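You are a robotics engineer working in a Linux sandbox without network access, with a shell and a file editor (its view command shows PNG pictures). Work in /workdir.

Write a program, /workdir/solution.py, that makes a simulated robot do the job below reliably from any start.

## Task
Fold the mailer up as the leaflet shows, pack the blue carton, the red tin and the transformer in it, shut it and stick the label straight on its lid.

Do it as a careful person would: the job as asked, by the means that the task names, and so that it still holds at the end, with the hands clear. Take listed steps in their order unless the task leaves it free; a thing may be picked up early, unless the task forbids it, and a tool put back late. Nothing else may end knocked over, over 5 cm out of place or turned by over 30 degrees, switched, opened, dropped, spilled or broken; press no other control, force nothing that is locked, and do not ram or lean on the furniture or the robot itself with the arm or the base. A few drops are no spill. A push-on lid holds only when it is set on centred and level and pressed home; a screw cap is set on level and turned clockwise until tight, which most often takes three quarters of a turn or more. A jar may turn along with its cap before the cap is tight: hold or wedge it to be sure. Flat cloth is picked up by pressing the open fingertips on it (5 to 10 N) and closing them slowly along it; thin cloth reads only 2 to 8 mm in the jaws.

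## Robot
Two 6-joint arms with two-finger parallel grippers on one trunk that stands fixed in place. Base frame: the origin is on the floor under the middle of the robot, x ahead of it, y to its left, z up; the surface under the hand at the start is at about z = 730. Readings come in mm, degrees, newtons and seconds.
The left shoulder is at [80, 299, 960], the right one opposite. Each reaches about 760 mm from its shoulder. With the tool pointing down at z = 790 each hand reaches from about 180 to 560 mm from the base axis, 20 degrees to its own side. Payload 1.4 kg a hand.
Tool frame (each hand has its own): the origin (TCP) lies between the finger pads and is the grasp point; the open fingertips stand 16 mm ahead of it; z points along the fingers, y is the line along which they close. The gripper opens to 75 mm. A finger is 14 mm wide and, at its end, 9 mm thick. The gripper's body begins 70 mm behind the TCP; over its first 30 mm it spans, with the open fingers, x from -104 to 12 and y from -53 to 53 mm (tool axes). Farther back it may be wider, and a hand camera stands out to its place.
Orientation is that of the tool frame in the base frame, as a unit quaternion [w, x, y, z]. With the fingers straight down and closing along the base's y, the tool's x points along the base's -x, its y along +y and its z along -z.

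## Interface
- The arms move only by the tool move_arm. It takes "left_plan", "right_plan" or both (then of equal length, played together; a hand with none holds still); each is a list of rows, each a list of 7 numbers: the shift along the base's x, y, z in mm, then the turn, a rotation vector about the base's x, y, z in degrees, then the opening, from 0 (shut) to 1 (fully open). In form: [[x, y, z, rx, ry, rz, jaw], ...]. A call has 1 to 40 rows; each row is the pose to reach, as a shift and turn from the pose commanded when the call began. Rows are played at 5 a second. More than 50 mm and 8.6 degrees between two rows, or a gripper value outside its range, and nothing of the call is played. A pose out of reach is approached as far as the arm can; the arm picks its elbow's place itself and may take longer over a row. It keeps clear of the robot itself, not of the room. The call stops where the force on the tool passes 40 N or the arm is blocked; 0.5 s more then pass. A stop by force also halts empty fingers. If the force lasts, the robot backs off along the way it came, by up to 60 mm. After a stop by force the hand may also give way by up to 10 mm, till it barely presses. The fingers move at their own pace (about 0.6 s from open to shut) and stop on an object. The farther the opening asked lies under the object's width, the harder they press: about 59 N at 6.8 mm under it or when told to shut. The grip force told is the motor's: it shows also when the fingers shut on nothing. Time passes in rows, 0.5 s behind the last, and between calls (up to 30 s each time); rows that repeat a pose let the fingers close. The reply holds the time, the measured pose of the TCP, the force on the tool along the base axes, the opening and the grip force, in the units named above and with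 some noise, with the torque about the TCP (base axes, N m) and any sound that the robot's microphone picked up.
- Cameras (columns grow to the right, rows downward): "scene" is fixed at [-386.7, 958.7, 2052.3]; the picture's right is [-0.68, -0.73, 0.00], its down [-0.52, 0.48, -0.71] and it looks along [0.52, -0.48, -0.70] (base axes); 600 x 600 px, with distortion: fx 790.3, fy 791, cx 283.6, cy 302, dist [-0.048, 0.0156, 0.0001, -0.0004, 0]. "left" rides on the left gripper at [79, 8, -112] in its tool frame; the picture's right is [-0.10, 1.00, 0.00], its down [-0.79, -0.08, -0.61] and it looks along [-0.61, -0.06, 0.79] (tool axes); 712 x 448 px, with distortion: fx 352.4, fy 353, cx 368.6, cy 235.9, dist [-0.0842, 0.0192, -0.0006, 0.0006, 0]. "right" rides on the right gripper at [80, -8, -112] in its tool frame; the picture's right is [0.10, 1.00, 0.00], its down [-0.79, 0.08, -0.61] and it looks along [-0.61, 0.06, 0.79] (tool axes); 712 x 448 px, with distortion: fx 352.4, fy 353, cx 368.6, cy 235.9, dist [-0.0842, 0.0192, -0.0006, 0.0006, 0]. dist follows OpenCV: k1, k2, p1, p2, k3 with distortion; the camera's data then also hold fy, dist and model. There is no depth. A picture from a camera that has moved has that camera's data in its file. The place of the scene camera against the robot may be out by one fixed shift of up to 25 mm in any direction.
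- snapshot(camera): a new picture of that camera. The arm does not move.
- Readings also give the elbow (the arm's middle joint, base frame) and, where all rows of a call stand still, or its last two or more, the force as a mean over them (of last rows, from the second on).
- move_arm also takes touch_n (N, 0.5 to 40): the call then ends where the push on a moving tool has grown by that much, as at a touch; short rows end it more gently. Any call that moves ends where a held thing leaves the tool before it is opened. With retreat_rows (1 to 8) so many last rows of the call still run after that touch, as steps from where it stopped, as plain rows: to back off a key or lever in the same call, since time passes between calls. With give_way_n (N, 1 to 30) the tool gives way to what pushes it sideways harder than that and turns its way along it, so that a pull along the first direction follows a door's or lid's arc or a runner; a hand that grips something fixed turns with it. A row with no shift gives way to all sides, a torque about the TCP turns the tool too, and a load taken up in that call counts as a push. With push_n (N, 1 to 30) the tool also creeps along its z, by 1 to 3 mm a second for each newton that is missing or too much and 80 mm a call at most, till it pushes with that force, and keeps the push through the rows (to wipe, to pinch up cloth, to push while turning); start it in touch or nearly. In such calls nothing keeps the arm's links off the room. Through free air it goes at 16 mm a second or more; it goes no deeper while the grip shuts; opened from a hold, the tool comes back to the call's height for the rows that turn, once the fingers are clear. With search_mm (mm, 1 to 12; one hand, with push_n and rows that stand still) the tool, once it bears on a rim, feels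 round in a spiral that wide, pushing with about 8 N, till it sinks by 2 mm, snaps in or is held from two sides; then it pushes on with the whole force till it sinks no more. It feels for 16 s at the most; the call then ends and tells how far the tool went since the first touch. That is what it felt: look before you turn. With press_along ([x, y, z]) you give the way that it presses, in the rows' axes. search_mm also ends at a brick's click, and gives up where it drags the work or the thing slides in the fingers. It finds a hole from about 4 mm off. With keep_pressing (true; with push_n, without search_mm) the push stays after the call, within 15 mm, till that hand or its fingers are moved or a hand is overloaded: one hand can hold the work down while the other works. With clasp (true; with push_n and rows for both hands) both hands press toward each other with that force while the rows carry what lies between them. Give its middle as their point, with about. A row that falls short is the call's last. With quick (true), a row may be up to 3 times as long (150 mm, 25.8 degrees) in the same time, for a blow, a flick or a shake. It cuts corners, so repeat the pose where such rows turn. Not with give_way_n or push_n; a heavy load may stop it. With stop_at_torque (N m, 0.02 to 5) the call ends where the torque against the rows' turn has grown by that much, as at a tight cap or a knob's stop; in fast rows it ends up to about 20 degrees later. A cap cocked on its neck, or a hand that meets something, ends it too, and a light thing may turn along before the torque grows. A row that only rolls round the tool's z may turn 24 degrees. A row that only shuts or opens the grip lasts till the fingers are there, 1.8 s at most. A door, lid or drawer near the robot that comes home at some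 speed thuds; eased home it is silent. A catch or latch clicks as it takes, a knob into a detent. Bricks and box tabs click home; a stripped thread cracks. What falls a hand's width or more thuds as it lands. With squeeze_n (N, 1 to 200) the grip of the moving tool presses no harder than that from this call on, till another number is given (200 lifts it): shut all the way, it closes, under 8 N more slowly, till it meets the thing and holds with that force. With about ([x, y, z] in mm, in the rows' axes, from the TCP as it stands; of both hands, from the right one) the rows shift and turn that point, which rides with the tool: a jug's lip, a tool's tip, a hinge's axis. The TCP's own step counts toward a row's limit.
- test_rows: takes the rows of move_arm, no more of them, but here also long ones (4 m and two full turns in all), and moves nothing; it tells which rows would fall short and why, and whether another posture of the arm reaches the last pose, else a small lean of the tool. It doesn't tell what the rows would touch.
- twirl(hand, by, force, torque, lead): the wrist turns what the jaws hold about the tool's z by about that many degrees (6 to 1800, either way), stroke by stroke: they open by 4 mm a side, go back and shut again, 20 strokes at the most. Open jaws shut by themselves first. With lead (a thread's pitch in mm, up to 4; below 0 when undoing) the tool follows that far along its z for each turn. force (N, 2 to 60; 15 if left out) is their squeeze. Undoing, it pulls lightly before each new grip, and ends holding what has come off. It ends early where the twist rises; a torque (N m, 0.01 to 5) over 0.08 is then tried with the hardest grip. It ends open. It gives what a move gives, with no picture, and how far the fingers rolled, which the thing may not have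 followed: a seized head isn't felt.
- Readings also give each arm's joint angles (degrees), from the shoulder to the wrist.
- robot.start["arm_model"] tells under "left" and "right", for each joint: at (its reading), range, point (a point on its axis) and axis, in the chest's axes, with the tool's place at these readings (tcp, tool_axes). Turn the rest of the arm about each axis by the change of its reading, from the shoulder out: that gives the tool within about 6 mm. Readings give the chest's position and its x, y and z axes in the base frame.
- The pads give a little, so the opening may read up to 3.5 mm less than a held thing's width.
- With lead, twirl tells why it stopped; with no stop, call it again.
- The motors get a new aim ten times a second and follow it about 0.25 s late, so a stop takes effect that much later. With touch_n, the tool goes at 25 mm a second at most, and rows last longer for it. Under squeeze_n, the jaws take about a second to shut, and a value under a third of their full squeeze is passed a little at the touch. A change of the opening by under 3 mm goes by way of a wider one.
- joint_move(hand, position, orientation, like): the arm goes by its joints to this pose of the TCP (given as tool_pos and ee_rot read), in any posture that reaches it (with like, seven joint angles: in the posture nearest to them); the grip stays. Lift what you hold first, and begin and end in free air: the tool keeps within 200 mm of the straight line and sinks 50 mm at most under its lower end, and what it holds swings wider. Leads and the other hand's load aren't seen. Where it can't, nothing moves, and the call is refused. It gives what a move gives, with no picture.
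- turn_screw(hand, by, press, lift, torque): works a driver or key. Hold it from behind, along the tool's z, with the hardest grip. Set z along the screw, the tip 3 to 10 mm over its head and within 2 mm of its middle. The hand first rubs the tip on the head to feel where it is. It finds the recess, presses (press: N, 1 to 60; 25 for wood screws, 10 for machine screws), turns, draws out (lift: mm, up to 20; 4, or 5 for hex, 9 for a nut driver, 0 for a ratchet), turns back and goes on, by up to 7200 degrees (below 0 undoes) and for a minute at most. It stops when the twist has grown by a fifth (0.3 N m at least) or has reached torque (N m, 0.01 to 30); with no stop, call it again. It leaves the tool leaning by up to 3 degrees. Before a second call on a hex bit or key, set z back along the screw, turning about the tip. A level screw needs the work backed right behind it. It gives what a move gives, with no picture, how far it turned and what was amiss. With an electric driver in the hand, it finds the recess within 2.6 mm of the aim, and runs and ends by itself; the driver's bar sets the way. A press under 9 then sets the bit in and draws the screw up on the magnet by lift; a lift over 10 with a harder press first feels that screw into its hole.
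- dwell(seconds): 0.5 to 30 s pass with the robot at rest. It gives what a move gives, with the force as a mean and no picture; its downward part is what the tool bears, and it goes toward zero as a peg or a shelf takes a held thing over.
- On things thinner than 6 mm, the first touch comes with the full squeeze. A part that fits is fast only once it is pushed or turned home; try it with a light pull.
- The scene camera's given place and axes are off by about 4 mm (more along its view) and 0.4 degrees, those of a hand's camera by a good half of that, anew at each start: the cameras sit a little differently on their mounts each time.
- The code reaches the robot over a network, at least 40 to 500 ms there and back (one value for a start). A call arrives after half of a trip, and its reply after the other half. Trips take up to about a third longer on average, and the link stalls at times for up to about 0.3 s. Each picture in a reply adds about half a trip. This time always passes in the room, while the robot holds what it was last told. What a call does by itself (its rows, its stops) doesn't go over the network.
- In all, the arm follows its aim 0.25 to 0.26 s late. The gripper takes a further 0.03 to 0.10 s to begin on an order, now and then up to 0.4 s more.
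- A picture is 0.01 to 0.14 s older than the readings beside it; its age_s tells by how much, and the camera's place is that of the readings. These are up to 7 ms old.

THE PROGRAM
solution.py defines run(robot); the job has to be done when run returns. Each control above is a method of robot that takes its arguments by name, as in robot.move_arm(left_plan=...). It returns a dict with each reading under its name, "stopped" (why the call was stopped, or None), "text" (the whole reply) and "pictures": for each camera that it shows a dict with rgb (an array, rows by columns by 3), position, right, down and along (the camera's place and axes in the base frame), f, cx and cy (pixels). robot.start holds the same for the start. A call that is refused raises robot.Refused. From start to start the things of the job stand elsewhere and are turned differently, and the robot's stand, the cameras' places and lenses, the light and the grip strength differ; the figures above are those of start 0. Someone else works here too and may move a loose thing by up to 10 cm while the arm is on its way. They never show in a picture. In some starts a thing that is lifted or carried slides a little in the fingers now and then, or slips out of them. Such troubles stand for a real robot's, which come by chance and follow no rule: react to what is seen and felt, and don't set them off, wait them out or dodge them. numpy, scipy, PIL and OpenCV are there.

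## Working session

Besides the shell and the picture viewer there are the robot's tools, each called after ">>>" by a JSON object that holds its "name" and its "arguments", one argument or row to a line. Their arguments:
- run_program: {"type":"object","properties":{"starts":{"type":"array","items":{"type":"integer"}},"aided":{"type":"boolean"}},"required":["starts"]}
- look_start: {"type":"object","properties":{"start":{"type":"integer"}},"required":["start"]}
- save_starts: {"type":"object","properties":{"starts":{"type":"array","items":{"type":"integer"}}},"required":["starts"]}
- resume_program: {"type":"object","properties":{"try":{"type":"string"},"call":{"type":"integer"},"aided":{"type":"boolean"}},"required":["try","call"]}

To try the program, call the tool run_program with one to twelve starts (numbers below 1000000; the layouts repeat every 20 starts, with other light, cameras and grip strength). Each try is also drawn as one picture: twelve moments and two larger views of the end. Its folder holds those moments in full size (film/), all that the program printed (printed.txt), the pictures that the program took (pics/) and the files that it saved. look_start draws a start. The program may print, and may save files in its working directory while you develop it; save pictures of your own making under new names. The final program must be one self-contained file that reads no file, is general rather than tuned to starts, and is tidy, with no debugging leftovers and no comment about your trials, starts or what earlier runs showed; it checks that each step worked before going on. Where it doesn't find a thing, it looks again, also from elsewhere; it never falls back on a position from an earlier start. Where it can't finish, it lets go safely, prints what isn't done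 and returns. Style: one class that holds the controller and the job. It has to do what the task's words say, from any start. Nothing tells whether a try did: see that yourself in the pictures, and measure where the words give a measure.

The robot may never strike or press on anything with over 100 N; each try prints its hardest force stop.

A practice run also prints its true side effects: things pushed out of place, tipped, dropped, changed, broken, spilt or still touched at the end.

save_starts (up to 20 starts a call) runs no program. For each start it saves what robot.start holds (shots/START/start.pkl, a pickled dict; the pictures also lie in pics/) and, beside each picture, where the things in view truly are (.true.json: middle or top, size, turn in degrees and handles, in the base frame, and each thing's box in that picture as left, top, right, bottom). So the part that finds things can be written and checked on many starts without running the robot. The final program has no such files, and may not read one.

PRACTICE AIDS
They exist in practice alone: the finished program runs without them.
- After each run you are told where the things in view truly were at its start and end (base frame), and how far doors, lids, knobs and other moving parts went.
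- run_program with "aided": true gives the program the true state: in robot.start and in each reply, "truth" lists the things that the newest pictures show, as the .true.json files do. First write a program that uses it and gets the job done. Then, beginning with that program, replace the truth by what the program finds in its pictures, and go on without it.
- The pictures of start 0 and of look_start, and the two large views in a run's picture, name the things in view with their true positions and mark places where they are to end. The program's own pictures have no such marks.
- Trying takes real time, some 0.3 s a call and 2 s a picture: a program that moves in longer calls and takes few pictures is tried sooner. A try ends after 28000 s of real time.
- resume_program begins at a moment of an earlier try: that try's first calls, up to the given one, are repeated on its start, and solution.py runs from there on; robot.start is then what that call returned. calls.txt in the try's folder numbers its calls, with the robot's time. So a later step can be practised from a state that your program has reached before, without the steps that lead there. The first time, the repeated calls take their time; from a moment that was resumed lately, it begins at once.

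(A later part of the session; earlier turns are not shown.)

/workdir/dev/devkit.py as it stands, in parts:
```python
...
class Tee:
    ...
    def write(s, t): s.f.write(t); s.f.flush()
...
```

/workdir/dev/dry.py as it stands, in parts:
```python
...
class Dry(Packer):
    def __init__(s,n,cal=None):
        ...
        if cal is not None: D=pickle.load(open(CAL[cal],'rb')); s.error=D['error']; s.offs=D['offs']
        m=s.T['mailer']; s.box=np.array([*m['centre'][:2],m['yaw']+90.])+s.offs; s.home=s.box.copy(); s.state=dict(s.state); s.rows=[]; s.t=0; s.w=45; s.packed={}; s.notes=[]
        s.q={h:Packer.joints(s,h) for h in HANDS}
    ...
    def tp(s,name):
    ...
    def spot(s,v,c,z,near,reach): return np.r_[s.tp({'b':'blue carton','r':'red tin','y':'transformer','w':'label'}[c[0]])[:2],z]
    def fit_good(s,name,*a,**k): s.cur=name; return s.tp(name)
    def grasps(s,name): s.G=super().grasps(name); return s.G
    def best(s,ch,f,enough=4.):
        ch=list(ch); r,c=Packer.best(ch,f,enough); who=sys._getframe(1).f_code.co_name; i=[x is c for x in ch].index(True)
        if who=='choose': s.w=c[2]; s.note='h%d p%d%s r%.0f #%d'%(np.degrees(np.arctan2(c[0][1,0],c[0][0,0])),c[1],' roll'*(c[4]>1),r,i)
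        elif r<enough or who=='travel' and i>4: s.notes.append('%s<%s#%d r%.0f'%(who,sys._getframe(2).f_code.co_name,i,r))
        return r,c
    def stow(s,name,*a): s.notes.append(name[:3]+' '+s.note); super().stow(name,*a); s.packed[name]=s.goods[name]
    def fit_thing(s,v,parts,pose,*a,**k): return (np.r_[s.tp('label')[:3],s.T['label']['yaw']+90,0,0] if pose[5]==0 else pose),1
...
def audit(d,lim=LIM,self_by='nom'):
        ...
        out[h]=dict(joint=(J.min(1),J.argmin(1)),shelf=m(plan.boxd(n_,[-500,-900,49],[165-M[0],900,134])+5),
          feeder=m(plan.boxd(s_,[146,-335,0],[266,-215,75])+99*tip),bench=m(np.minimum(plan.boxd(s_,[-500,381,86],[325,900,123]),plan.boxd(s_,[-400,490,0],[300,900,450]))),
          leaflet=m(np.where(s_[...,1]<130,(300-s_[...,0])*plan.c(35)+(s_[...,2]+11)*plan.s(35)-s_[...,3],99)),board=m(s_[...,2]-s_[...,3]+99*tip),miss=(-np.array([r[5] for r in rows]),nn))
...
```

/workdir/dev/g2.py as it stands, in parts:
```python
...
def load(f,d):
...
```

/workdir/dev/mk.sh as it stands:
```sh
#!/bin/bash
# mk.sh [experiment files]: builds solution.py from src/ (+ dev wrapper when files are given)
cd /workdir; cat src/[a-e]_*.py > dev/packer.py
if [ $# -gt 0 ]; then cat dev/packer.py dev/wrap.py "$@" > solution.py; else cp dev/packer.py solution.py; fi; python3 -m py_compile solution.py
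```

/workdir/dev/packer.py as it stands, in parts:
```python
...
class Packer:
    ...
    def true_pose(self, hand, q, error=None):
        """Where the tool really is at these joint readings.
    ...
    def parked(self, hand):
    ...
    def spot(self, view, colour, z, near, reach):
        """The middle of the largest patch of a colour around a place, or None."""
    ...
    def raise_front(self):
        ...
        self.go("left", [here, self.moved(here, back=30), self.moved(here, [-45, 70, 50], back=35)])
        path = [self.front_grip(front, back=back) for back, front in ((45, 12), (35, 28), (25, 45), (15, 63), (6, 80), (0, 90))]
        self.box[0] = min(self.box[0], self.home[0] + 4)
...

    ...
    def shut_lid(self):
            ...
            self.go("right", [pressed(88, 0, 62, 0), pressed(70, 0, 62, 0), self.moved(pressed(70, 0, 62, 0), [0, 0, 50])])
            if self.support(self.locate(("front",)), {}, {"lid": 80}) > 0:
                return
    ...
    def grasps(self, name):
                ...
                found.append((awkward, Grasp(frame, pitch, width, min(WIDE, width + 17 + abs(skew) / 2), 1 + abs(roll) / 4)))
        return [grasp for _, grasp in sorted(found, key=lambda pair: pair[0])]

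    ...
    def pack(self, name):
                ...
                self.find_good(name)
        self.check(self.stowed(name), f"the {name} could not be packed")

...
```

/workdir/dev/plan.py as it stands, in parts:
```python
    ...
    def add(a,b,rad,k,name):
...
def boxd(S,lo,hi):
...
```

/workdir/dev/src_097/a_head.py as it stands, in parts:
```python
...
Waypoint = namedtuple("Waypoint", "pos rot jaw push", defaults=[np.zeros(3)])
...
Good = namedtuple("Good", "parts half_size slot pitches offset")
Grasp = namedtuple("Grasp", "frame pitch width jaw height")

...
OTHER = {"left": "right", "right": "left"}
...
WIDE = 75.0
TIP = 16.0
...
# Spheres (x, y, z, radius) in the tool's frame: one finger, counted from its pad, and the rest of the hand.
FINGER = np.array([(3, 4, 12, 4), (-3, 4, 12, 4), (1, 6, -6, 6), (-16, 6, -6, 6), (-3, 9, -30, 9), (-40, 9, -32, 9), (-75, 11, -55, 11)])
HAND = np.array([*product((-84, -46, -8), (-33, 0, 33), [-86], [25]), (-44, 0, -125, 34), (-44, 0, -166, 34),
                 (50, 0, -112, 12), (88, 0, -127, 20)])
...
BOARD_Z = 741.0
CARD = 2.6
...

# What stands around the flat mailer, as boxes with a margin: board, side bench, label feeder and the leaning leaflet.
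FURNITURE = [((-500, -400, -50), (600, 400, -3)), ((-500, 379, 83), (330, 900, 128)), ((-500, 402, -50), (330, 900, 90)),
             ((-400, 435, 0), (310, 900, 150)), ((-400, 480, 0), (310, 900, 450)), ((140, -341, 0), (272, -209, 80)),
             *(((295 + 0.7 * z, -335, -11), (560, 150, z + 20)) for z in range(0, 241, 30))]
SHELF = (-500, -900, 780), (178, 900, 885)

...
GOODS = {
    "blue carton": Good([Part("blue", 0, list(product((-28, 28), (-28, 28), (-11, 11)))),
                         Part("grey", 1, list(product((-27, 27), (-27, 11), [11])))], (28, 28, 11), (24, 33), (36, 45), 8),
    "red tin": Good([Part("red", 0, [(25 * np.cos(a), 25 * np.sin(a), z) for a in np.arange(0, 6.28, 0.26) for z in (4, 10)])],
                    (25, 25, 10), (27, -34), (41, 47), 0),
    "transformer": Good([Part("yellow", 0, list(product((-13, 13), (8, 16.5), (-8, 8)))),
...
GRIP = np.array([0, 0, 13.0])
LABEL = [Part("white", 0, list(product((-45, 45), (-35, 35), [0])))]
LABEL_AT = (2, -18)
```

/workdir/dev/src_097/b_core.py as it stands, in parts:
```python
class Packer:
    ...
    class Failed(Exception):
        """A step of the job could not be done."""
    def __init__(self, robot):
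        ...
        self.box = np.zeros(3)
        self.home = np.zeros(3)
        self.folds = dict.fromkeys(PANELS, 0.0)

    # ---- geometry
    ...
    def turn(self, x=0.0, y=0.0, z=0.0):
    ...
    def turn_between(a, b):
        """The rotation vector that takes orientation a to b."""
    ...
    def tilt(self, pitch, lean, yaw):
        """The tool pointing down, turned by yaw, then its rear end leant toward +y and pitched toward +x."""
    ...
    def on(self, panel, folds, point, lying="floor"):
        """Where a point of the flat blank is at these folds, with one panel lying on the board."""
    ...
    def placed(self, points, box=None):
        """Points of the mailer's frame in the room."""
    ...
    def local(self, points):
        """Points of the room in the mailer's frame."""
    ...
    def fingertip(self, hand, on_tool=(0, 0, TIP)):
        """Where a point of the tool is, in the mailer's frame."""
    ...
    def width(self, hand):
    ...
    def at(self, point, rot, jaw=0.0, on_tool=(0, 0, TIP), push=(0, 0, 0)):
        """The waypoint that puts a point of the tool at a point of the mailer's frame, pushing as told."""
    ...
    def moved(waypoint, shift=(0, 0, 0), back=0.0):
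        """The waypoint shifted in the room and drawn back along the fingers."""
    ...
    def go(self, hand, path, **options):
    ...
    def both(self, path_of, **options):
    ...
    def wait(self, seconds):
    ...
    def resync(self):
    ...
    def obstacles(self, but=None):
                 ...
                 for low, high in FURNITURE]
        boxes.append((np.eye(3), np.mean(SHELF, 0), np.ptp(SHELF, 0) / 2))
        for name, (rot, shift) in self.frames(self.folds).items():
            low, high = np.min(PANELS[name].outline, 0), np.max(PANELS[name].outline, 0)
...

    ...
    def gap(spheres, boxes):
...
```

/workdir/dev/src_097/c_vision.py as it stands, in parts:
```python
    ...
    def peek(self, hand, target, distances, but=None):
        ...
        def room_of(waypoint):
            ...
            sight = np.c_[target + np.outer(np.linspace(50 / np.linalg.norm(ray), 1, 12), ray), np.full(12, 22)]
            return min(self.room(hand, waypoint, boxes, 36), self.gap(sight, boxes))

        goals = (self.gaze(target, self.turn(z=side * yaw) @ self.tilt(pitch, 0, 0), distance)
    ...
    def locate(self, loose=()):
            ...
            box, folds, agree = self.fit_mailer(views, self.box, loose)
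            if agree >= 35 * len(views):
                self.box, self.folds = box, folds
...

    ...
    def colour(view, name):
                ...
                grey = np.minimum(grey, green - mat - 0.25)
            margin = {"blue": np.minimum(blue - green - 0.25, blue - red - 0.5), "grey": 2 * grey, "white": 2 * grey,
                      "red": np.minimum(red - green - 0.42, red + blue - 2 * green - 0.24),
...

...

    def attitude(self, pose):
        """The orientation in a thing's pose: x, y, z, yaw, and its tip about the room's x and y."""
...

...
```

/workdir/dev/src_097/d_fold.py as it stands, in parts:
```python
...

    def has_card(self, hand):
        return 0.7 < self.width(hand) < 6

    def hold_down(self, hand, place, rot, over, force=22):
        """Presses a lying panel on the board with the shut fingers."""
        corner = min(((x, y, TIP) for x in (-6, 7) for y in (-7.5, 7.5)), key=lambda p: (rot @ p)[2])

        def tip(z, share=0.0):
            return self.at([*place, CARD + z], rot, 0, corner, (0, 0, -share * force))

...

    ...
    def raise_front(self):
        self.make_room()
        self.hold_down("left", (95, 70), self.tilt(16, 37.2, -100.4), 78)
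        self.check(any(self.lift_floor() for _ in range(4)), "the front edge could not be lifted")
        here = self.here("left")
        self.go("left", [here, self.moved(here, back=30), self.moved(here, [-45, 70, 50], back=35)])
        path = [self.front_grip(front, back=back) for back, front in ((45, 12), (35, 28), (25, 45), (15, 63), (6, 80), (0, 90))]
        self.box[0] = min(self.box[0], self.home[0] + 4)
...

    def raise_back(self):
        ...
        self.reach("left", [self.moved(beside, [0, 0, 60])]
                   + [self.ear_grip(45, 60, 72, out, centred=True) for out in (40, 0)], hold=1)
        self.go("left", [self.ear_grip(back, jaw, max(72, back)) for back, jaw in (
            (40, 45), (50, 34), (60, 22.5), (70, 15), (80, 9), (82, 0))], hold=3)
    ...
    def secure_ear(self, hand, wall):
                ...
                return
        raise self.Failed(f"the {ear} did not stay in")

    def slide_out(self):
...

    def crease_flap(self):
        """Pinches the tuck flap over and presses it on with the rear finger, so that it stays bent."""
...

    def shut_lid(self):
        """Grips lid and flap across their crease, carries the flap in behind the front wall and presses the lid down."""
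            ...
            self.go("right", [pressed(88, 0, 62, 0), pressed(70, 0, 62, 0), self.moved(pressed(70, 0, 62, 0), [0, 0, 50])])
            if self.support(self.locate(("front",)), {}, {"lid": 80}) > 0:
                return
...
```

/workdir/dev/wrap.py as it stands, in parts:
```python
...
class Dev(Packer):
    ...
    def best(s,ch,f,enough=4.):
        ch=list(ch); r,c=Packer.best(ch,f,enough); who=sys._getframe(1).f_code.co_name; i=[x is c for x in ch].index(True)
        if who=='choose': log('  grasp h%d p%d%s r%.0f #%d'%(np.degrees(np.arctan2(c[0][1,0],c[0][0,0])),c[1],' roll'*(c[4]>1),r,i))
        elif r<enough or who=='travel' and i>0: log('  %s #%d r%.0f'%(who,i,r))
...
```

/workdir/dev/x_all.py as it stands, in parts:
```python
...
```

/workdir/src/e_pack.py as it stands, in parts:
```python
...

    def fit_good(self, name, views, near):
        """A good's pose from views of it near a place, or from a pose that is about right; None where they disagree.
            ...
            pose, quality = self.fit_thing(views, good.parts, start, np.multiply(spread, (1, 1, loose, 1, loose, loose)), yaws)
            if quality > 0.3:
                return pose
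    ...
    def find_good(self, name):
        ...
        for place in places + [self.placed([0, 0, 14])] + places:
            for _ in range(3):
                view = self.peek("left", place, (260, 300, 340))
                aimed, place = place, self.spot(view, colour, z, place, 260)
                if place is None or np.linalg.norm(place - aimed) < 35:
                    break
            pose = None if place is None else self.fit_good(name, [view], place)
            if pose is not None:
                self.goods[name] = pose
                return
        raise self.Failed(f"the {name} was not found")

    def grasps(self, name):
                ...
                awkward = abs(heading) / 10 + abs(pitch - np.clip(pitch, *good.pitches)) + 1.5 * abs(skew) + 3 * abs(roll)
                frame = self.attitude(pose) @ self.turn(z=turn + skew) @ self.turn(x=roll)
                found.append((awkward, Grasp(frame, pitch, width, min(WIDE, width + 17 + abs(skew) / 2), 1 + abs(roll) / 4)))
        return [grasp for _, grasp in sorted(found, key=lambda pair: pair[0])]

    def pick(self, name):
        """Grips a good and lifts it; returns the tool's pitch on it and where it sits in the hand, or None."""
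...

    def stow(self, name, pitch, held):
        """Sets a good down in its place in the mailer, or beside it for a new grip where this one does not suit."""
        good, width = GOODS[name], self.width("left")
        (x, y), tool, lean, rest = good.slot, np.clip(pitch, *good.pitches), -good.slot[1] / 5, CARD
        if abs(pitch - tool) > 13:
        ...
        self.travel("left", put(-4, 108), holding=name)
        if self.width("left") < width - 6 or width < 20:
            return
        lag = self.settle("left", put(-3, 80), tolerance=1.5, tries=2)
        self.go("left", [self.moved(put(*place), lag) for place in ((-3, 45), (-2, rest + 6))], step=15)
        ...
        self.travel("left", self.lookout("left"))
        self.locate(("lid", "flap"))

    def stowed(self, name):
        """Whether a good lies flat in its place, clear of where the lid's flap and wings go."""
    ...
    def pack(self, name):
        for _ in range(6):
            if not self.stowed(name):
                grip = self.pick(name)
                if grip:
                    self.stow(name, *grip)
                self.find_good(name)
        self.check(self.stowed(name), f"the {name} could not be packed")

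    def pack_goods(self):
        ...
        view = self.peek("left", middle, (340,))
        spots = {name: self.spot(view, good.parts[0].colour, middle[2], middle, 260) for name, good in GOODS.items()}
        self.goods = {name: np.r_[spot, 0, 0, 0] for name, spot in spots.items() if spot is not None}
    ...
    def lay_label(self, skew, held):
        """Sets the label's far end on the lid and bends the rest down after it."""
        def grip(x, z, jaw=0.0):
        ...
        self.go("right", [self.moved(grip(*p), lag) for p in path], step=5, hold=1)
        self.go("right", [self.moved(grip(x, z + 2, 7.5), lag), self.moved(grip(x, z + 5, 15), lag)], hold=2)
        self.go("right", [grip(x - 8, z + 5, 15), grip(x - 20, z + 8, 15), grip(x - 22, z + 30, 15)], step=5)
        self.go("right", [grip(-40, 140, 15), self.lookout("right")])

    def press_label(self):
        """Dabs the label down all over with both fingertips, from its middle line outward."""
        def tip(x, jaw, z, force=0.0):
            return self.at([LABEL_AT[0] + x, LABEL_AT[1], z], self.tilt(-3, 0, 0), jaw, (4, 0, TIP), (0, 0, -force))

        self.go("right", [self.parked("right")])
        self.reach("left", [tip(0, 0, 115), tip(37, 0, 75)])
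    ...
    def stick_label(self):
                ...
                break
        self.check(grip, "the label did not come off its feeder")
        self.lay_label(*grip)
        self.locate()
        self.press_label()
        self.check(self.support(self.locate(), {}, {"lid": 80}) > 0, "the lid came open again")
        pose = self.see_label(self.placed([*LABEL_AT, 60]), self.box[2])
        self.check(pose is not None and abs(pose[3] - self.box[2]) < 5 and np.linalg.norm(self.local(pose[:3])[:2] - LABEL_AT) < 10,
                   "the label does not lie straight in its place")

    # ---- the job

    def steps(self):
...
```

```bash
cd /workdir; python3 - <<'E'
import re
def sub(f,a,b):
    s=open(f).read(); assert s.count(a)==1,(f,a,s.count(a)); open(f,'w').write(s.replace(a,b))
A,B,C,D,P=('src/'+n for n in('a_head.py','b_core.py','c_vision.py','d_fold.py','e_pack.py'))
sub(A,'''(-3, 9, -30, 9), (-40, 9, -32, 9), (-75, 11, -55, 11)])''','''(-3, 9, -30, 9), (-40, 9, -32, 9),
                   (-70, 11, -52, 11), (-90, 16, -56, 9)])''')
sub(A,'''# What stands around the flat mailer, as boxes with a margin: board, side bench, label feeder and the leaning leaflet.
FURNITURE = [((-500, -400, -50), (600, 400, -3)), ((-500, 379, 83), (330, 900, 128)), ((-500, 402, -50), (330, 900, 90)),
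             ((-400, 435, 0), (310, 900, 150)), ((-400, 480, 0), (310, 900, 450)), ((140, -341, 0), (272, -209, 80)),
             *(((295 + 0.7 * z, -335, -11), (560, 150, z + 20)) for z in range(0, 241, 30))]
''','''# Boxes with a margin around the flat mailer: the board, the table, the label feeder and the leaning leaflet.
FURNITURE = [((-500, -400, -50), (290, 400, -3)), ((-500, -400, -50), (600, 400, -12)), ((140, -341, 0), (272, -209, 80)),
             *(((295 + 0.7 * z, -335, -11), (560, 150, z + 20)) for z in range(0, 241, 30))]
# The bench on the left and what stands on it, with y counted from its edge.
BENCH = [((-500, -2, 83), (330, 500, 128)), ((-500, 21, -50), (330, 500, 90)), ((-400, 54, 0), (310, 500, 150)),
         ((-400, 99, 0), (310, 500, 450))]
''')
sub(A,'''Grasp = namedtuple("Grasp", "frame pitch''','''Grasp = namedtuple("Grasp", "turn pitch''')
sub(A,'''        self.home = np.zeros(3)
''','''        self.home = np.zeros(3)
        self.bench = 374.0
''')
sub(B,'''        boxes.append((np.eye(3), np.mean(SHELF, 0), np.ptp(SHELF, 0) / 2))
''','''        edge = [self.home[0], self.home[1] + self.bench, BOARD_Z]
        boxes += [(np.eye(3), np.mean(ends, 0), np.ptp(ends, 0) / 2) for ends in (SHELF, *np.add(BENCH, edge))]
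''')
sub(C,'''            return min(self.room(hand, waypoint, boxes, 36), self.gap(sight, boxes))
''','''            room = self.room(hand, waypoint, boxes, 36)
            return min(room if room > 3 else room - 100, self.gap(sight, boxes))
''')
sub(C,'''        for _ in range(3):
            self.both(lambda h: self.via(h, self.lookout(h).rot, WIDE) + [self.lookout(h)], hold=1)''','''        for enough in (220, 220, 120):
            self.both(lambda h: self.via(h, self.lookout(h).rot, WIDE) + [self.lookout(h)], hold=1)''')
sub(C,'''            if agree >= 35 * len(views):''','''            if agree >= enough:''')
sub(C,'''np.minimum(blue - green - 0.25, blue - red - 0.5)''','''np.minimum(blue - green - 0.12, blue - red - 0.24)''')
sub(C,'''    def attitude(self, pose):''','''    def see_bench(self, view):
        """Measures how far to the left of the flat mailer the bench's wooden edge overhangs the table."""
        xs, ys = np.arange(40, 200.0), np.arange(364, 415.0)
        wood = np.median(self.plan_view(view, view["redness"], self.home[0] + xs, self.home[1] + ys, BOARD_Z + 86), 0) > 0.15
        solid = np.convolve(wood, np.ones(12), "valid") == 12
        if solid.any():
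            self.bench = ys[solid.argmax()]

    def attitude(self, pose):''')
# folding
sub(D,'''    def hold_down(self, hand, place, rot, over, force=22):
        """Presses a lying panel on the board with the shut fingers."""''','''    def hold_down(self, hand, place, rot, over, force=22, level=CARD):
        """Presses on a lying panel with the shut fingers."""''')
sub(D,'''[*place, CARD + z]''','''[*place, level + z]''')
sub(D,'''        self.make_room()
        self.hold_down("left", (95, 70), self.tilt(16, 37.2, -100.4), 78)
        self.check(any(self.lift_floor() for _ in range(4)), "the front edge could not be lifted")
        here = self.here("left")
        self.go("left", [here, self.moved(here, back=30), self.moved(here, [-45, 70, 50], back=35)])
''','''        for _ in range(3):
            self.make_room()
            self.hold_down("left", (95, 70), self.tilt(16, 37.2, -100.4), 78)
            lifted = any(self.lift_floor() for _ in range(3))
            here = self.here("left")
            self.go("left", [here, self.moved(here, back=30), self.moved(here, [-45, 70, 50], back=35)])
            if lifted:
                break
            self.locate(("back", "lid"))
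        self.check(lifted, "the front edge could not be lifted")
''')
sub(D,'''[self.ear_grip(45, 60, 72, out, centred=True) for out in (40, 0)], hold=1)
        self.go("left", [self.ear_grip(back, jaw, max(72, back)) for''','''[self.ear_grip(45, 56, 77, out, centred=True) for out in (40, 0)], hold=1)
        self.go("left", [self.ear_grip(back, jaw, max(75, back)) for''')
sub(D,'''                return
        raise self.Failed(f"the {ear} did not stay in")''','''                return
            self.folds[ear] = 15
            self.leave_floor(OTHER[hand])
            self.locate(("front", "back", "lid", ear))
            self.hold_floor(OTHER[hand])
        raise self.Failed(f"the {ear} did not stay in")''')
s=open(D).read(); i=s.index('    def crease_flap(self):'); j=s.index('    def shut_lid(self):')
s=s[:i]+'''    def bend_flap(self):
        """Pinches the tuck flap over and presses it on with the rear finger; tells whether it went down far enough."""
        def grip(flap, jaw=0.0, back=0.0):
            point = self.on("flap", {**self.folds, "flap": flap}, (276, -35, CARD / 2))
            return self.moved(self.at(point, self.tilt(-flap, -54, 90), jaw, (0, 0, 12)), back=back)

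        def press(flap, tool, force, jaw=60.0):
            point = self.on("flap", {**self.folds, "flap": flap}, (274, -35, 0))
            return self.at(point, self.tilt(-tool, -54, 90), jaw, (0, -jaw / 2, TIP), (0.27 * force, 0, -force))

        def height():
            return self.fingertip("right", (0, -30, TIP))[2]

        rest = self.folds["flap"]
        self.reach("right", [grip(rest, 50, back=70), grip(rest, 50)], hold=1)
        self.go("right", [grip(rest, 22.5), grip(rest)], hold=3)
        if not self.has_card("right"):
            self.go("right", [grip(rest, 50)] * 3 + [grip(rest, 50, back=70)])
            return False
        self.go("right", [grip(a) for a in (15, 30, 45, 60, 74) if a > rest], hold=1)
        self.go("right", [press(77, 74, force, jaw) for jaw, force in ((7.5, 3), (22.5, 4.5), (37.5, 4.5), (60, 4.5))], hold=1)
        self.go("right", [press(87, 68, 5), press(99, 62, 5.3), press(112, 56, 5.3)], hold=1)
        bears = height() > 150
        for force in np.arange(6, 13, 0.8):
            if height() > 168:
                self.go("right", [press(112, 56, force)], hold=1)
        self.wait(4)
        bent = bears and height() < 168
        self.go("right", [press(100, 56, 3.5), press(80, 56, 1), press(58, 56, 0), self.moved(press(45, 52, 0), back=70)])
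        self.folds["flap"] = 68 if bent else 36
        return bent

    def crease_flap(self):
        for _ in range(3):
            bent = self.bend_flap()
            self.locate(("lid",))
            if bent:
                return
        raise self.Failed("the tuck flap did not stay bent")

'''+s[j:]
open(D,'w').write(s)
sub(D,'''{}, {"lid": 80}) > 0:''','''{}, {"lid": 80}) > 0.55:''')
# packing
sub(P,'''    def fit_good(self, name, views, near):''','''    def fit_good(self, name, views, near, least=0.3):''')
sub(P,'''            if quality > 0.3:''','''            if quality > least:''')
sub(P,'''                frame = self.attitude(pose) @ self.turn(z=turn + skew) @ self.turn(x=roll)
                found.append((awkward, Grasp(frame, pitch, width, min(WIDE, width + 17 + abs(skew) / 2), 1 + abs(roll) / 4)))''','''                found.append((awkward, Grasp(self.turn(z=turn + skew) @ self.turn(x=roll), pitch, width,
                                             min(WIDE, width + 17 + abs(skew) / 2), 1 + abs(roll) / 4)))''')
s=open(P).read(); i=s.index('    def pick(self, name):'); j=s.index('    def stow(self')
s=s[:i]+'''    def over(self, name, grasp, up):
        """The open hand at some height on its way down to a good; far to the left it comes in under the bench."""
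        pose = self.goods[name]
        frame = self.attitude(pose) @ grasp.turn
        rot, away = frame @ self.tilt(-grasp.pitch, 0, 0), np.interp(up, [20, 55], [0, 0.6]) * max(0, pose[1] - self.home[1] - 285)
        return Waypoint(pose[:3] + frame @ [-GOODS[name].offset, 0, grasp.height] - rot @ GRIP + [0, -away, up], rot, grasp.jaw)

    def pick(self, name, blocked):
        """Grips a good and lifts it; returns the tool's pitch on it and where it sits in the hand, or None.

        The tool's orientation is added to the blocked ones where it meets something on the way down."""
        def over(up, jaw=None):
            return self.over(name, grasp, up)._replace(jaw=grasp.jaw if jaw is None else jaw)

        def room_of(choice):
            if any(np.linalg.norm(self.turn_between(rot, self.over(name, choice, 0).rot)) < 20 for rot in blocked):
                return -99
            return min(self.room("left", self.over(name, choice, up), boxes) for up in (0, 20, 45, 80))

        boxes = self.obstacles(but=name)
        room, grasp = self.best(self.grasps(name), room_of)
        self.check(room > -6, f"the {name} lies out of the hand's reach")
        try:
            self.travel("left", over(80))
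            lag = self.settle("left", over(40), tolerance=1.5, tries=2)
            pose = self.fit_good(name, [self.look("left")], self.goods[name])
            if pose is None or np.linalg.norm(pose[:3] - self.goods[name][:3]) > 12:
                self.go("left", [over(80)])
                return None
            self.goods[name] = pose
            self.go("left", [self.moved(over(up), lag) for up in (35, 20, 0)], step=8, hold=1)
            self.check(self.pose("left")[0][2] - over(0).pos[2] < 6, "the hand stopped short")
        except self.Failed:
            blocked.append(over(0).rot)
            self.go("left", [self.moved(self.here("left"), [0, -10, 25]), over(80)])
            self.resync()
            return None
        self.go("left", [self.moved(over(0, 0), lag)], hold=5, squeeze_n=30)
        pos, rot = self.pose("left")
        if abs(self.width("left") + 1 - grasp.width) > 5:
            self.go("left", [self.moved(over(0), lag)] * 2 + [over(up) for up in (20, 45, 80)], squeeze_n=200)
            return None
        self.go("left", [over(up, 0) for up in (20, 45, 80)], step=20)
        return grasp.pitch, (pose[:3] - pos) @ rot * [1, 0, 1]

'''+s[j:]
open(P,'w').write(s)
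sub(P,'''        """Sets a good down in its place in the mailer, or beside it for a new grip where this one does not suit."""''','''        """Sets a good down in its place in the mailer, or beside it for a new grip where this one does not suit.

        Tells whether it was then seen there."""''')
sub(P,'''or width < 20:
            return
''','''or width < 20:
            return False
''')
sub(P,'''        self.locate(("lid", "flap"))

    def stowed''','''        views = self.locate(("lid",))
        pose = self.fit_good(name, [views[y > 0]], self.goods[name][:3], least=0.18) if (x, y) == good.slot else None
        if pose is not None:
            self.goods[name] = pose
        return pose is not None

    def stowed''')
sub(P,'''        for _ in range(6):
            if not self.stowed(name):
                grip = self.pick(name)
                if grip:
                    self.stow(name, *grip)
                self.find_good(name)
''','''        blocked = []
        for _ in range(7):
            if not self.stowed(name):
                grip = self.pick(name, blocked)
                if not (grip and self.stow(name, *grip)):
                    self.find_good(name)
''')
sub(P,'''        spots = {name''','''        self.see_bench(view)
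        spots = {name''')
sub(P,'''        """Sets the label's far end on the lid and bends the rest down after it."""''','''        """Sets the label's far end on the lid, bends the rest down after it, and pins it while the sticky finger lets go."""''')
sub(P,'''        self.go("right", [self.moved(grip(x, z + 2, 7.5), lag),''','''        self.hold_down("left", (LABEL_AT[0] + 22, LABEL_AT[1]), self.tilt(14, 24, -90), 75, force=8, level=60)
        self.go("right", [self.moved(grip(x, z + 2, 7.5), lag),''')
sub(P,'''        self.go("right", [grip(-40, 140, 15), self.lookout("right")])
''','''        self.go("right", [grip(-40, 140, 15), self.lookout("right")])
        self.go("left", [self.moved(self.here("left"), [0, 0, z]) for z in (0, 15, 60)])

    def label_on_lid(self, views):
        """Whether the views show the label straight in its place."""
        pose, quality = self.fit_thing(views, LABEL, np.r_[self.placed([*LABEL_AT, 60]), self.box[2], 0, 0], (4, 4, 0, 4, 0, 0))
        return quality > 0.5 and abs(pose[3] - self.box[2]) < 5 and np.linalg.norm(self.local(pose[:3])[:2] - LABEL_AT) < 12
''')
s=open(P).read(); i=s.index('        self.check(grip, "the label did not come off'); j=s.index('    # ---- the job')
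s=s[:i]+'''        self.check(grip, "the label did not come off its feeder")
        for _ in range(3):
            if grip:
                self.lay_label(*grip)
                grip = not self.label_on_lid(self.locate()) and self.label_in_hand()
        self.press_label()
        views = self.locate()
        self.check(self.support(views, {}, {"lid": 80}) > 0.55, "the lid came open again")
        self.check(self.label_on_lid(views), "the label does not lie straight in its place")

'''+s[j:]
open(P,'w').write(s)
sub('dev/wrap.py',"""        if who=='choose': log('  grasp h%d p%d%s r%.0f #%d'%(np.degrees(np.arctan2(c[0][1,0],c[0][0,0])),""","""        if who=='pick': log('  grasp h%d p%d%s r%.0f #%d'%((np.degrees(np.arctan2(c[0][1,0],c[0][0,0]))+s.goods[sys._getframe(1).f_locals['name']][3]+180)%360-180,""")
sub('dev/wrap.py',"""    def best(s,ch""","""    def see_bench(s,v): super().see_bench(v); log('  bench',s.bench,'abs %.0f'%(s.bench+s.home[1]-s.offs[1]))
    def best(s,ch""")
sub('dev/dry.py',"""if who=='choose': s.w=c[2]; s.note='h%d p%d%s r%.0f #%d'%(np.degrees(np.arctan2(c[0][1,0],c[0][0,0])),""","""if who=='pick': s.w=c[2]; s.note='h%d p%d%s r%.0f #%d'%((np.degrees(np.arctan2(c[0][1,0],c[0][0,0]))+s.goods[sys._getframe(1).f_locals['name']][3]+180)%360-180,""")
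sub('dev/dry.py',"""super().stow(name,*a); s.packed[name]=s.goods[name]""","""s.stowing=1; r=super().stow(name,*a); s.stowing=0; s.packed[name]=s.goods[name]; return r
    def see_bench(s,v): s.bench=s.edge-s.home[1]+s.offs[1]
    def label_on_lid(s,v): return True""")
sub('dev/dry.py',"""s.cur=name; return s.tp(name)""","""return s.goods[name] if getattr(s,'stowing',0) else s.tp(name)""")
sub('dev/dry.py',"""s.packed={}; s.notes=[]""","""s.packed={}; s.notes=[]; s.edge=np.ceil((m['centre'][1]+374)/50)*50""")
sub('dev/dry.py',"""[-500,381,86],[325,900,123]),plan.boxd(s_,[-400,490,0]""","""[-500,d.edge-M[1]+d.offs[1],86],[325,900,123]),plan.boxd(s_,[-400,d.edge-M[1]+109,0]""")
sub('dev/dry.py',"""    def has_card""","""    def bend_flap(s): super().bend_flap(); s.folds['flap']=68; return True
    def has_card""")
E
dev/mk.sh dev/x_all.py; time LIM="shelf=8,arm=3,board=3,joint=0" python3 dev/dry.py 0c20 1c21 2c22 3c23 4c24 5c25 7c27 11c31 13c33 16c36 18c38 19c39 2>&1 | cut -c1-260
```

```text
multiprocessing.pool.RemoteTraceback: 
"""
Traceback (most recent call last):
  File "/workdir/dev/dry.py", line 96, in one
    try: st()
         ~~^^
  File "/workdir/dev/packer.py", line 1446, in pack_goods
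    self.pack(name)
    ~~~~~~~~~^^^^^^
  File "/workdir/dev/packer.py", line 1431, in pack
    grip = self.pick(name)
  File "/workdir/dev/packer.py", line 1377, in pick
    self.travel("left", over(choose(), 80), hold=1)
                             ~~~~~~^^
  File "/workdir/dev/packer.py", line 1373, in choose
    room, grasp = self.best(self.grasps(name), lambda g: min(self.room("left", over(g, up), boxes) for up in (0, 20, 45, 80)))
                  ~~~~~~~~~^^^^^^^^^^^^^^^^^^^^^^^^^^^^^^^^^^^^^^^^^^^^^^^^^^^^^^^^^^^^^^^^^^^^^^^^^^^^^^^^^^^^^^^^^^^^^^^^^^^
  File "/workdir/dev/dry.py", line 43, in best
    ch=list(ch); r,c=Packer.best(ch,f,enough); who=sys._getframe(1).f_code.co_name; i=[x is c for x in ch].index(True)
                     ~~~~~~~~~~~^^^^^^^^^^^^^
  File "/workdir/dev/packer.py", line 453, in best
    tried.append((room_of(choice), choice))
                  ~~~~~~~^^^^^^^^
  File "/workdir/dev/packer.py", line 1373, in <lambda>
    room, grasp = self.best(self.grasps(name), lambda g: min(self.room("left", over(g, up), boxes) for up in (0, 20, 45, 80)))
                                                         ~~~^^^^^^^^^^^^^^^^^^^^^^^^^^^^^^^^^^^^^^^^^^^^^^^^^^^^^^^^^^^^^^^^^
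  File "/workdir/dev/packer.py", line 1373, in <genexpr>
    room, grasp = self.best(self.grasps(name), lambda g: min(self.room("left", over(g, up), boxes) for up in (0, 20, 45, 80)))
                                                                               ~~~~^^^^^^^
  File "/workdir/dev/packer.py", line 1368, in over
    middle, rot = self.goods[name][:3], grasp.frame @ self.tilt(-grasp.pitch, 0, 0)
                                        ^^^^^^^^^^^
AttributeError: 'Grasp' object has no attribute 'frame'
"""

The above exception was the direct cause of the following exception:

Traceback (most recent call last):
  File "/workdir/dev/dry.py", line 104, in <module>
    res=Pool(2).map(one,jobs); allb={}
AttributeError: 'Grasp' object has no attribute 'frame'Traceback (most recent call last):
  File "<stdin>", line 19, in <module>
  File "<stdin>", line 3, in sub
AssertionError: ('src/a_head.py', '        self.home = np.zeros(3)\n', 0)

real	0m47.129s
user	1m27.121s
sys	0m0.488s
```

```bash
cd /workdir; cat > dev/ed.py <<'E'
import glob
def _find(a,f=None):
    hits=[(g,open(g).read()) for g in ([f] if f else sorted(glob.glob('/workdir/src/*.py')))]
    hits=[(g,s) for g,s in hits if a in s]
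    if len(hits)!=1 or hits[0][1].count(a)!=1: print('NO UNIQUE MATCH',[(g,s.count(a)) for g,s in hits],repr(a[:70])); return None,None
    return hits[0]
def sub(a,b,f=None):
    g,s=_find(a,f)
    if g: open(g,'w').write(s.replace(a,b))
def span(a,z,b,f=None):
    g,s=_find(a,f)
    if g: i=s.index(a); j=s.index(z,i+1); open(g,'w').write(s[:i]+b+s[j:])
E
cat > /tmp/e1.py <<'E'
import sys; sys.path.insert(0,'/workdir/dev')
from ed import *
sub('''        self.home = np.zeros(3)
''','''        self.home = np.zeros(3)
        self.bench = 374.0
''')
sub('''        boxes.append((np.eye(3), np.mean(SHELF, 0), np.ptp(SHELF, 0) / 2))
''','''        edge = [self.home[0], self.home[1] + self.bench, BOARD_Z]
        boxes += [(np.eye(3), np.mean(ends, 0), np.ptp(ends, 0) / 2) for ends in (SHELF, *np.add(BENCH, edge))]
''')
sub('''            return min(self.room(hand, waypoint, boxes, 36), self.gap(sight, boxes))
''','''            room = self.room(hand, waypoint, boxes, 36)
            return min(room if room > 3 else room - 100, self.gap(sight, boxes))
''')
sub('''        for _ in range(3):
            self.both(lambda h: self.via(h, self.lookout''','''        for enough in (220, 220, 120):
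            self.both(lambda h: self.via(h, self.lookout''')
sub('''if agree >= 35 * len(views):''','''if agree >= enough:''')
sub('''blue - green - 0.25, blue - red - 0.5''','''blue - green - 0.12, blue - red - 0.24''')
sub('''    def attitude(self, pose):''','''    def see_bench(self, view):
        """Measures how far to the left of the flat mailer the bench's wooden edge overhangs the table."""
        xs, ys = np.arange(40, 200.0), np.arange(364, 415.0)
        wood = np.median(self.plan_view(view, view["redness"], self.home[0] + xs, self.home[1] + ys, BOARD_Z + 86), 0) > 0.15
        solid = np.convolve(wood, np.ones(12), "valid") == 12
        if solid.any():
            self.bench = ys[solid.argmax()]

    def attitude(self, pose):''')
sub('''force=22):
        """Presses a lying panel on the board with the shut fingers."""''','''force=22, level=CARD):
        """Presses on a lying panel with the shut fingers."""''')
sub('''[*place, CARD + z]''','''[*place, level + z]''')
span('''        self.make_room()
''','''        path = [self.front_grip''','''        for _ in range(3):
            self.make_room()
            self.hold_down("left", (95, 70), self.tilt(16, 37.2, -100.4), 78)
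            lifted = any(self.lift_floor() for _ in range(3))
            here = self.here("left")
            self.go("left", [here, self.moved(here, back=30), self.moved(here, [-45, 70, 50], back=35)])
            if lifted:
                break
            self.locate(("back", "lid"))
        self.check(lifted, "the front edge could not be lifted")
''')
sub('''(45, 60, 72, out, centred=True)''','''(45, 56, 77, out, centred=True)''')
sub('''max(72, back)''','''max(75, back)''')
sub('''        raise self.Failed(f"the {ear} did not stay in")''','''            self.folds[ear] = 15
            self.leave_floor(OTHER[hand])
            self.locate(("front", "back", "lid", ear))
            self.hold_floor(OTHER[hand])
        raise self.Failed(f"the {ear} did not stay in")''')
span('    def crease_flap(self):','    def shut_lid(self):','''    def bend_flap(self):
        """Pinches the tuck flap over and presses it on with the rear finger; tells whether it went down far enough."""
        def grip(flap, jaw=0.0, back=0.0):
            point = self.on("flap", {**self.folds, "flap": flap}, (276, -35, CARD / 2))
            return self.moved(self.at(point, self.tilt(-flap, -54, 90), jaw, (0, 0, 12)), back=back)

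        def press(flap, tool, force, jaw=60.0):
            point = self.on("flap", {**self.folds, "flap": flap}, (274, -35, 0))
            return self.at(point, self.tilt(-tool, -54, 90), jaw, (0, -jaw / 2, TIP), (0.27 * force, 0, -force))

        def height():
            return self.fingertip("right", (0, -30, TIP))[2]

        rest = self.folds["flap"]
        self.reach("right", [grip(rest, 50, back=70), grip(rest, 50)], hold=1)
        self.go("right", [grip(rest, 22.5), grip(rest)], hold=3)
        if not self.has_card("right"):
            self.go("right", [grip(rest, 50)] * 3 + [grip(rest, 50, back=70)])
            return False
        self.go("right", [grip(a) for a in (15, 30, 45, 60, 74) if a > rest], hold=1)
        self.go("right", [press(77, 74, force, jaw) for jaw, force in ((7.5, 3), (22.5, 4.5), (37.5, 4.5), (60, 4.5))], hold=1)
        self.go("right", [press(87, 68, 5), press(99, 62, 5.3), press(112, 56, 5.3)], hold=1)
        bears = height() > 150
        for force in np.arange(6, 13, 0.8):
            if height() > 168:
                self.go("right", [press(112, 56, force)], hold=1)
        self.wait(4)
        bent = bears and height() < 168
        self.go("right", [press(100, 56, 3.5), press(80, 56, 1), press(58, 56, 0), self.moved(press(45, 52, 0), back=70)])
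        self.folds["flap"] = 68 if bent else 36
        return bent

    def crease_flap(self):
        for _ in range(3):
            bent = self.bend_flap()
            self.locate(("lid",))
            if bent:
                return
        raise self.Failed("the tuck flap did not stay bent")

''')
sub('''("front",)), {}, {"lid": 80}) > 0:''','''("front",)), {}, {"lid": 80}) > 0.55:''')
sub('''    def fit_good(self, name, views, near):''','''    def fit_good(self, name, views, near, least=0.3):''')
sub('''            if quality > 0.3:''','''            if quality > least:''')
span('''                frame = self.attitude(pose) @ self.turn(z=turn''','        return [grasp for','''                found.append((awkward, Grasp(self.turn(z=turn + skew) @ self.turn(x=roll), pitch, width,
                                             min(WIDE, width + 17 + abs(skew) / 2), 1 + abs(roll) / 4)))
''')
span('    def pick(self, name):','    def stow(self','''    def over(self, name, grasp, up):
        """The open hand at some height on its way down to a good; far to the left it comes in under the bench."""
        pose = self.goods[name]
        frame = self.attitude(pose) @ grasp.turn
        rot, away = frame @ self.tilt(-grasp.pitch, 0, 0), np.interp(up, [20, 55], [0, 0.6]) * max(0, pose[1] - self.home[1] - 285)
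        return Waypoint(pose[:3] + frame @ [-GOODS[name].offset, 0, grasp.height] - rot @ GRIP + [0, -away, up], rot, grasp.jaw)

    def pick(self, name, blocked):
        """Grips a good and lifts it; returns the tool's pitch on it and where it sits in the hand, or None.

        The tool's orientation is added to the blocked ones where it meets something on the way down."""
        def over(up, jaw=None):
            return self.over(name, grasp, up)._replace(jaw=grasp.jaw if jaw is None else jaw)

        def room_of(choice):
            if any(np.linalg.norm(self.turn_between(rot, self.over(name, choice, 0).rot)) < 20 for rot in blocked):
                return -99
            return min(self.room("left", self.over(name, choice, up), boxes) for up in (0, 20, 45, 80))

        boxes = self.obstacles(but=name)
        room, grasp = self.best(self.grasps(name), room_of)
        self.check(room > -6, f"the {name} lies out of the hand's reach")
        try:
            self.travel("left", over(80))
            lag = self.settle("left", over(40), tolerance=1.5, tries=2)
            pose = self.fit_good(name, [self.look("left")], self.goods[name])
            if pose is None or np.linalg.norm(pose[:3] - self.goods[name][:3]) > 12:
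                self.go("left", [over(80)])
                return None
            self.goods[name] = pose
            self.go("left", [self.moved(over(up), lag) for up in (35, 20, 0)], step=8, hold=1)
            self.check(self.pose("left")[0][2] - over(0).pos[2] < 6, "the hand stopped short")
        except self.Failed:
            blocked.append(over(0).rot)
            self.go("left", [self.moved(self.here("left"), [0, -10, 25]), over(80)])
            self.resync()
            return None
        self.go("left", [self.moved(over(0, 0), lag)], hold=5, squeeze_n=30)
        pos, rot = self.pose("left")
        if abs(self.width("left") + 1 - grasp.width) > 5:
            self.go("left", [self.moved(over(0), lag)] * 2 + [over(up) for up in (20, 45, 80)], squeeze_n=200)
            return None
        self.go("left", [over(up, 0) for up in (20, 45, 80)], step=20)
        return grasp.pitch, (pose[:3] - pos) @ rot * [1, 0, 1]

''')
sub('''where this one does not suit."""''','''where this one does not suit.

        Tells whether it was then seen in its place."""''')
sub('''or width < 20:
            return
''','''or width < 20:
            return False
''')
sub('''        self.locate(("lid", "flap"))

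    def stowed''','''        views = self.locate(("lid",))
        pose = self.fit_good(name, [views[int(y > 0)]], self.goods[name][:3], least=0.18) if (x, y) == good.slot else None
        if pose is not None:
            self.goods[name] = pose
        return pose is not None

    def stowed''')
span('''        for _ in range(6):
            if not self.stowed''','        self.check(self.stowed','''        blocked = []
        for _ in range(7):
            if not self.stowed(name):
                grip = self.pick(name, blocked)
                if not (grip and self.stow(name, *grip)):
                    self.find_good(name)
''')
sub('''        spots = {name''','''        self.see_bench(view)
        spots = {name''')
sub('''end on the lid and bends the rest down after it."""''','''end on the lid, bends the rest down after it, and pins it while the sticky finger lets go."""''')
sub('''        self.go("right", [self.moved(grip(x, z + 2, 7.5), lag),''','''        self.hold_down("left", (LABEL_AT[0] + 22, LABEL_AT[1]), self.tilt(14, 24, -90), 75, force=8, level=60)
        self.go("right", [self.moved(grip(x, z + 2, 7.5), lag),''')
sub('''        self.go("right", [grip(-40, 140, 15), self.lookout("right")])
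''','''        self.go("right", [grip(-40, 140, 15), self.lookout("right")])
        self.go("left", [self.moved(self.here("left"), [0, 0, z]) for z in (0, 15, 60)])

    def label_on_lid(self, views):
        """Whether the views show the label straight in its place."""
        pose, quality = self.fit_thing(views, LABEL, np.r_[self.placed([*LABEL_AT, 60]), self.box[2], 0, 0], (4, 4, 0, 4, 0, 0))
        return quality > 0.5 and abs(pose[3] - self.box[2]) < 5 and np.linalg.norm(self.local(pose[:3])[:2] - LABEL_AT) < 12
''')
span('        self.lay_label(*grip)','    # ---- the job','''        for _ in range(3):
            if grip:
                self.lay_label(*grip)
                grip = not self.label_on_lid(self.locate()) and self.label_in_hand()
        self.press_label()
        views = self.locate()
        self.check(self.support(views, {}, {"lid": 80}) > 0.55, "the lid came open again")
        self.check(self.label_on_lid(views), "the label does not lie straight in its place")

''')
W,Y='/workdir/dev/wrap.py','/workdir/dev/dry.py'
H="(np.degrees(np.arctan2(c[0][1,0],c[0][0,0]))+s.goods[sys._getframe(1).f_locals['name']][3]+180)%360-180"
for f in W,Y: sub("who=='choose'","who=='pick'",f); sub("np.degrees(np.arctan2(c[0][1,0],c[0][0,0]))",H,f)
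sub("""    def best(s,ch""","""    def see_bench(s,v): super().see_bench(v); log('  bench',s.bench,'abs %.0f'%(s.bench+s.home[1]-s.offs[1]))
    def best(s,ch""",W)
sub("""super().stow(name,*a); s.packed[name]=s.goods[name]""","""s.stowing=1; r=super().stow(name,*a); s.stowing=0; s.packed[name]=s.goods[name]; return r
    def see_bench(s,v): s.bench=s.edge-s.home[1]+s.offs[1]
    def label_on_lid(s,v): return True""",Y)
sub("""s.cur=name; return s.tp(name)""","""return s.goods[name] if getattr(s,'stowing',0) else s.tp(name)""",Y)
sub("""s.packed={}; s.notes=[]""","""s.packed={}; s.notes=[]; s.edge=np.ceil((m['centre'][1]+374)/50)*50""",Y)
sub("""[-500,381,86],[325,900,123]),plan.boxd(s_,[-400,490,0]""","""[-500,d.edge-M[1]+d.offs[1],86],[325,900,123]),plan.boxd(s_,[-400,d.edge-M[1]+109,0]""",Y)
sub("""    def has_card""","""    def bend_flap(s): super().bend_flap(); s.folds['flap']=68; return True
    def look(s,c): return {}
    def has_card""",Y)
E
python3 /tmp/e1.py; dev/mk.sh dev/x_all.py; time LIM="shelf=8,arm=3,board=3,joint=0" python3 dev/dry.py 0c20 1c21 2c22 3c23 4c24 5c25 7c27 11c31 13c33 16c36 18c38 19c39 2>&1 | cut -c1-260
```

```text
0 blu h31 p36 r10 #0; red h0 p41 r9 #0; travel<stow#7 r4; travel<stow#5 r4; tra h-8 p26 r10 #5; peek<see_label#12 r6
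2 blu h93 p36 r9 #34; red h-3 p41 r11 #0; travel<stow#3 r3; travel<stow#5 r4; tra h-29 p20 r11 #1
1 blu h51 p36 r10 #2; red h82 p47 r8 #31; travel<stow#7 r4; tra h-41 p14 r11 #0
3 blu h-22 p36 r10 #0; red h5 p41 r9 #0; travel<stow#3 r3; travel<stow#5 r4; tra h43 p20 r7 #2; peek<see_label#12 r6
7 blu h48 p42 r10 #3; red h-3 p41 r9 #0; travel<stow#7 r4; travel<stow#5 r4; tra h20 p38 r10 #20; tra h0 p14 r12 #0
4 blu h-19 p36 r10 #0; red h16 p59 r6 #59; travel<stow#3 r3; tra h45 p50 r9 #51; tra h0 p14 r12 #0; peek<see_label#12 r6
11 blu h2 p24 r8 #11; red h0 p47 r8 #1; travel<stow#3 r3; tra h26 p14 r11 #0
5 blu h39 p60 r6 #14; blu h0 p36 r13 #0; red h-2 p41 r9 #0; travel<stow#7 r4; travel<stow#5 r4; tra h-1 p20 r11 #1
13 blu h9 p48 r8 #2; red h1 p41 r9 #0; travel<stow#7 r4; travel<stow#5 r4; tra h71 p50 r8 #170; tra h0 p14 r12 #0
16 blu h7 p36 r4 #0; red h21 p47 r4 #5; travel<stow#7 r4; tra h-27 p14 r11 #0
18 blu h81 p42 roll r5 #350; red h2 p41 r9 #0; travel<stow#7 r4; travel<stow#5 r4; tra h23 p50 r4 #55; tra h0 p14 r12 #0; peek<see_label#12 r6
19 blu h42 p36 r10 #0; red h6 p41 r5 #0; travel<stow#7 r4; travel<stow#5 r3; tra h44 p14 r4 #0
sim time 602
fold_ear:17 l arm cam/body 5c25:-7 7c27:3 13c33:-10 18c38:-8 19c39:-4
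fold_ear:17 r arm body/body 0c20:2 | body/fin- 1c21:-5 3c23:-2 13c33:-19 16c36:-3 | body/fin+ 5c25:-8 7c27:-7 18c38:-9 19c39:-12
fold_ear:21 l arm cam/body 5c25:1 13c33:-4 18c38:-3 19c39:3
fold_ear:21 r arm body/fin- 1c21:2 | body/fin+ 5c25:-2 7c27:-0 13c33:-10 18c38:1 19c39:-4
fold_wings:20 l miss  0c20:-16 4c24:-10 19c39:-6
fold_wings:20 r miss  0c20:-16 4c24:-10 19c39:-6
fold_wings:29 l miss  0c20:-4 19c39:-6
fold_wings:29 r miss  0c20:-4 19c39:-6
lay_label:14 r shelf body 2c22:8
lay_label:15 r arm body/tip- 0c20:-15 1c21:-24 2c22:-7 3c23:-18 5c25:-17 7c27:-15 11c31:-20 13c33:-23 16c36:-20 18c38:-20 19c39:-10 | body/fin- 4c24:-11
locate:3 l miss  19c39:-3
locate:3 r miss  19c39:-3
raise_back:2 l miss  0c20:-6
raise_front:6 l miss  0c20:-3
real	3m34.896s
user	6m34.043s
sys	0m1.563s
```

```bash
cd /workdir; python3 - <<'E'
import sys; sys.path.insert(0,'/workdir/dev')
from ed import *
sub('''        self.go("right", [grip(-40, 140, 15), self.lookout("right")])
        self.go("left", [self.moved(self.here("left"), [0, 0, z]) for z in (0, 15, 60)])
''','''        self.go("left", [self.moved(self.here("left"), [0, 0, z]) for z in (0, 15)] + [self.lookout("left")._replace(jaw=0)])
        self.go("right", [grip(-40, 140, 15), self.lookout("right")])
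''')
E
cat > dev/x_1.py <<'E'
def main(robot):
    d=Dev(robot,'/workdir/runs/097_start33/step6.pkl')
    V=[pickle.load(open('/workdir/runs/097_start33/views/%d_left.pkl'%n,'rb')) for n in (180,186,188,190,192,194)]
    d.go('right',[d.lookout('right')]); d.reach('left',[d.parked('left')])
    c=np.array([672,416,749.])+[*d.offs[:2],0]
    for k,v in enumerate(V):
        p,R=d.true_pose('left',v['q']); t=time.process_time()
        while k==2 and time.process_time()<t+3: pass
        d.go('left',[Waypoint(p,R,WIDE)],hold=1)
        log(k,'q',np.degrees(v['q']),d.state['left_joint angles'],d.state['clock'])
        if k<2: continue
        for i in range(4):
            P=d.robot.snapshot(camera='left')['pictures']['left']; w=d.view('left',P); s=d.spot(w,'blue',755,c,150)
            log('   off',None if s is None else s-c,'age',P.get('age_s'),np.array(P['position']),np.degrees(np.array(P['along'])))
            if i==2: d.wait(1)
E
dev/mk.sh dev/x_1.py; grep "== step 6" runs/097_start33/log.txt
```

```text
== step 6 packing the goods call 177 clock 467 real 981
```

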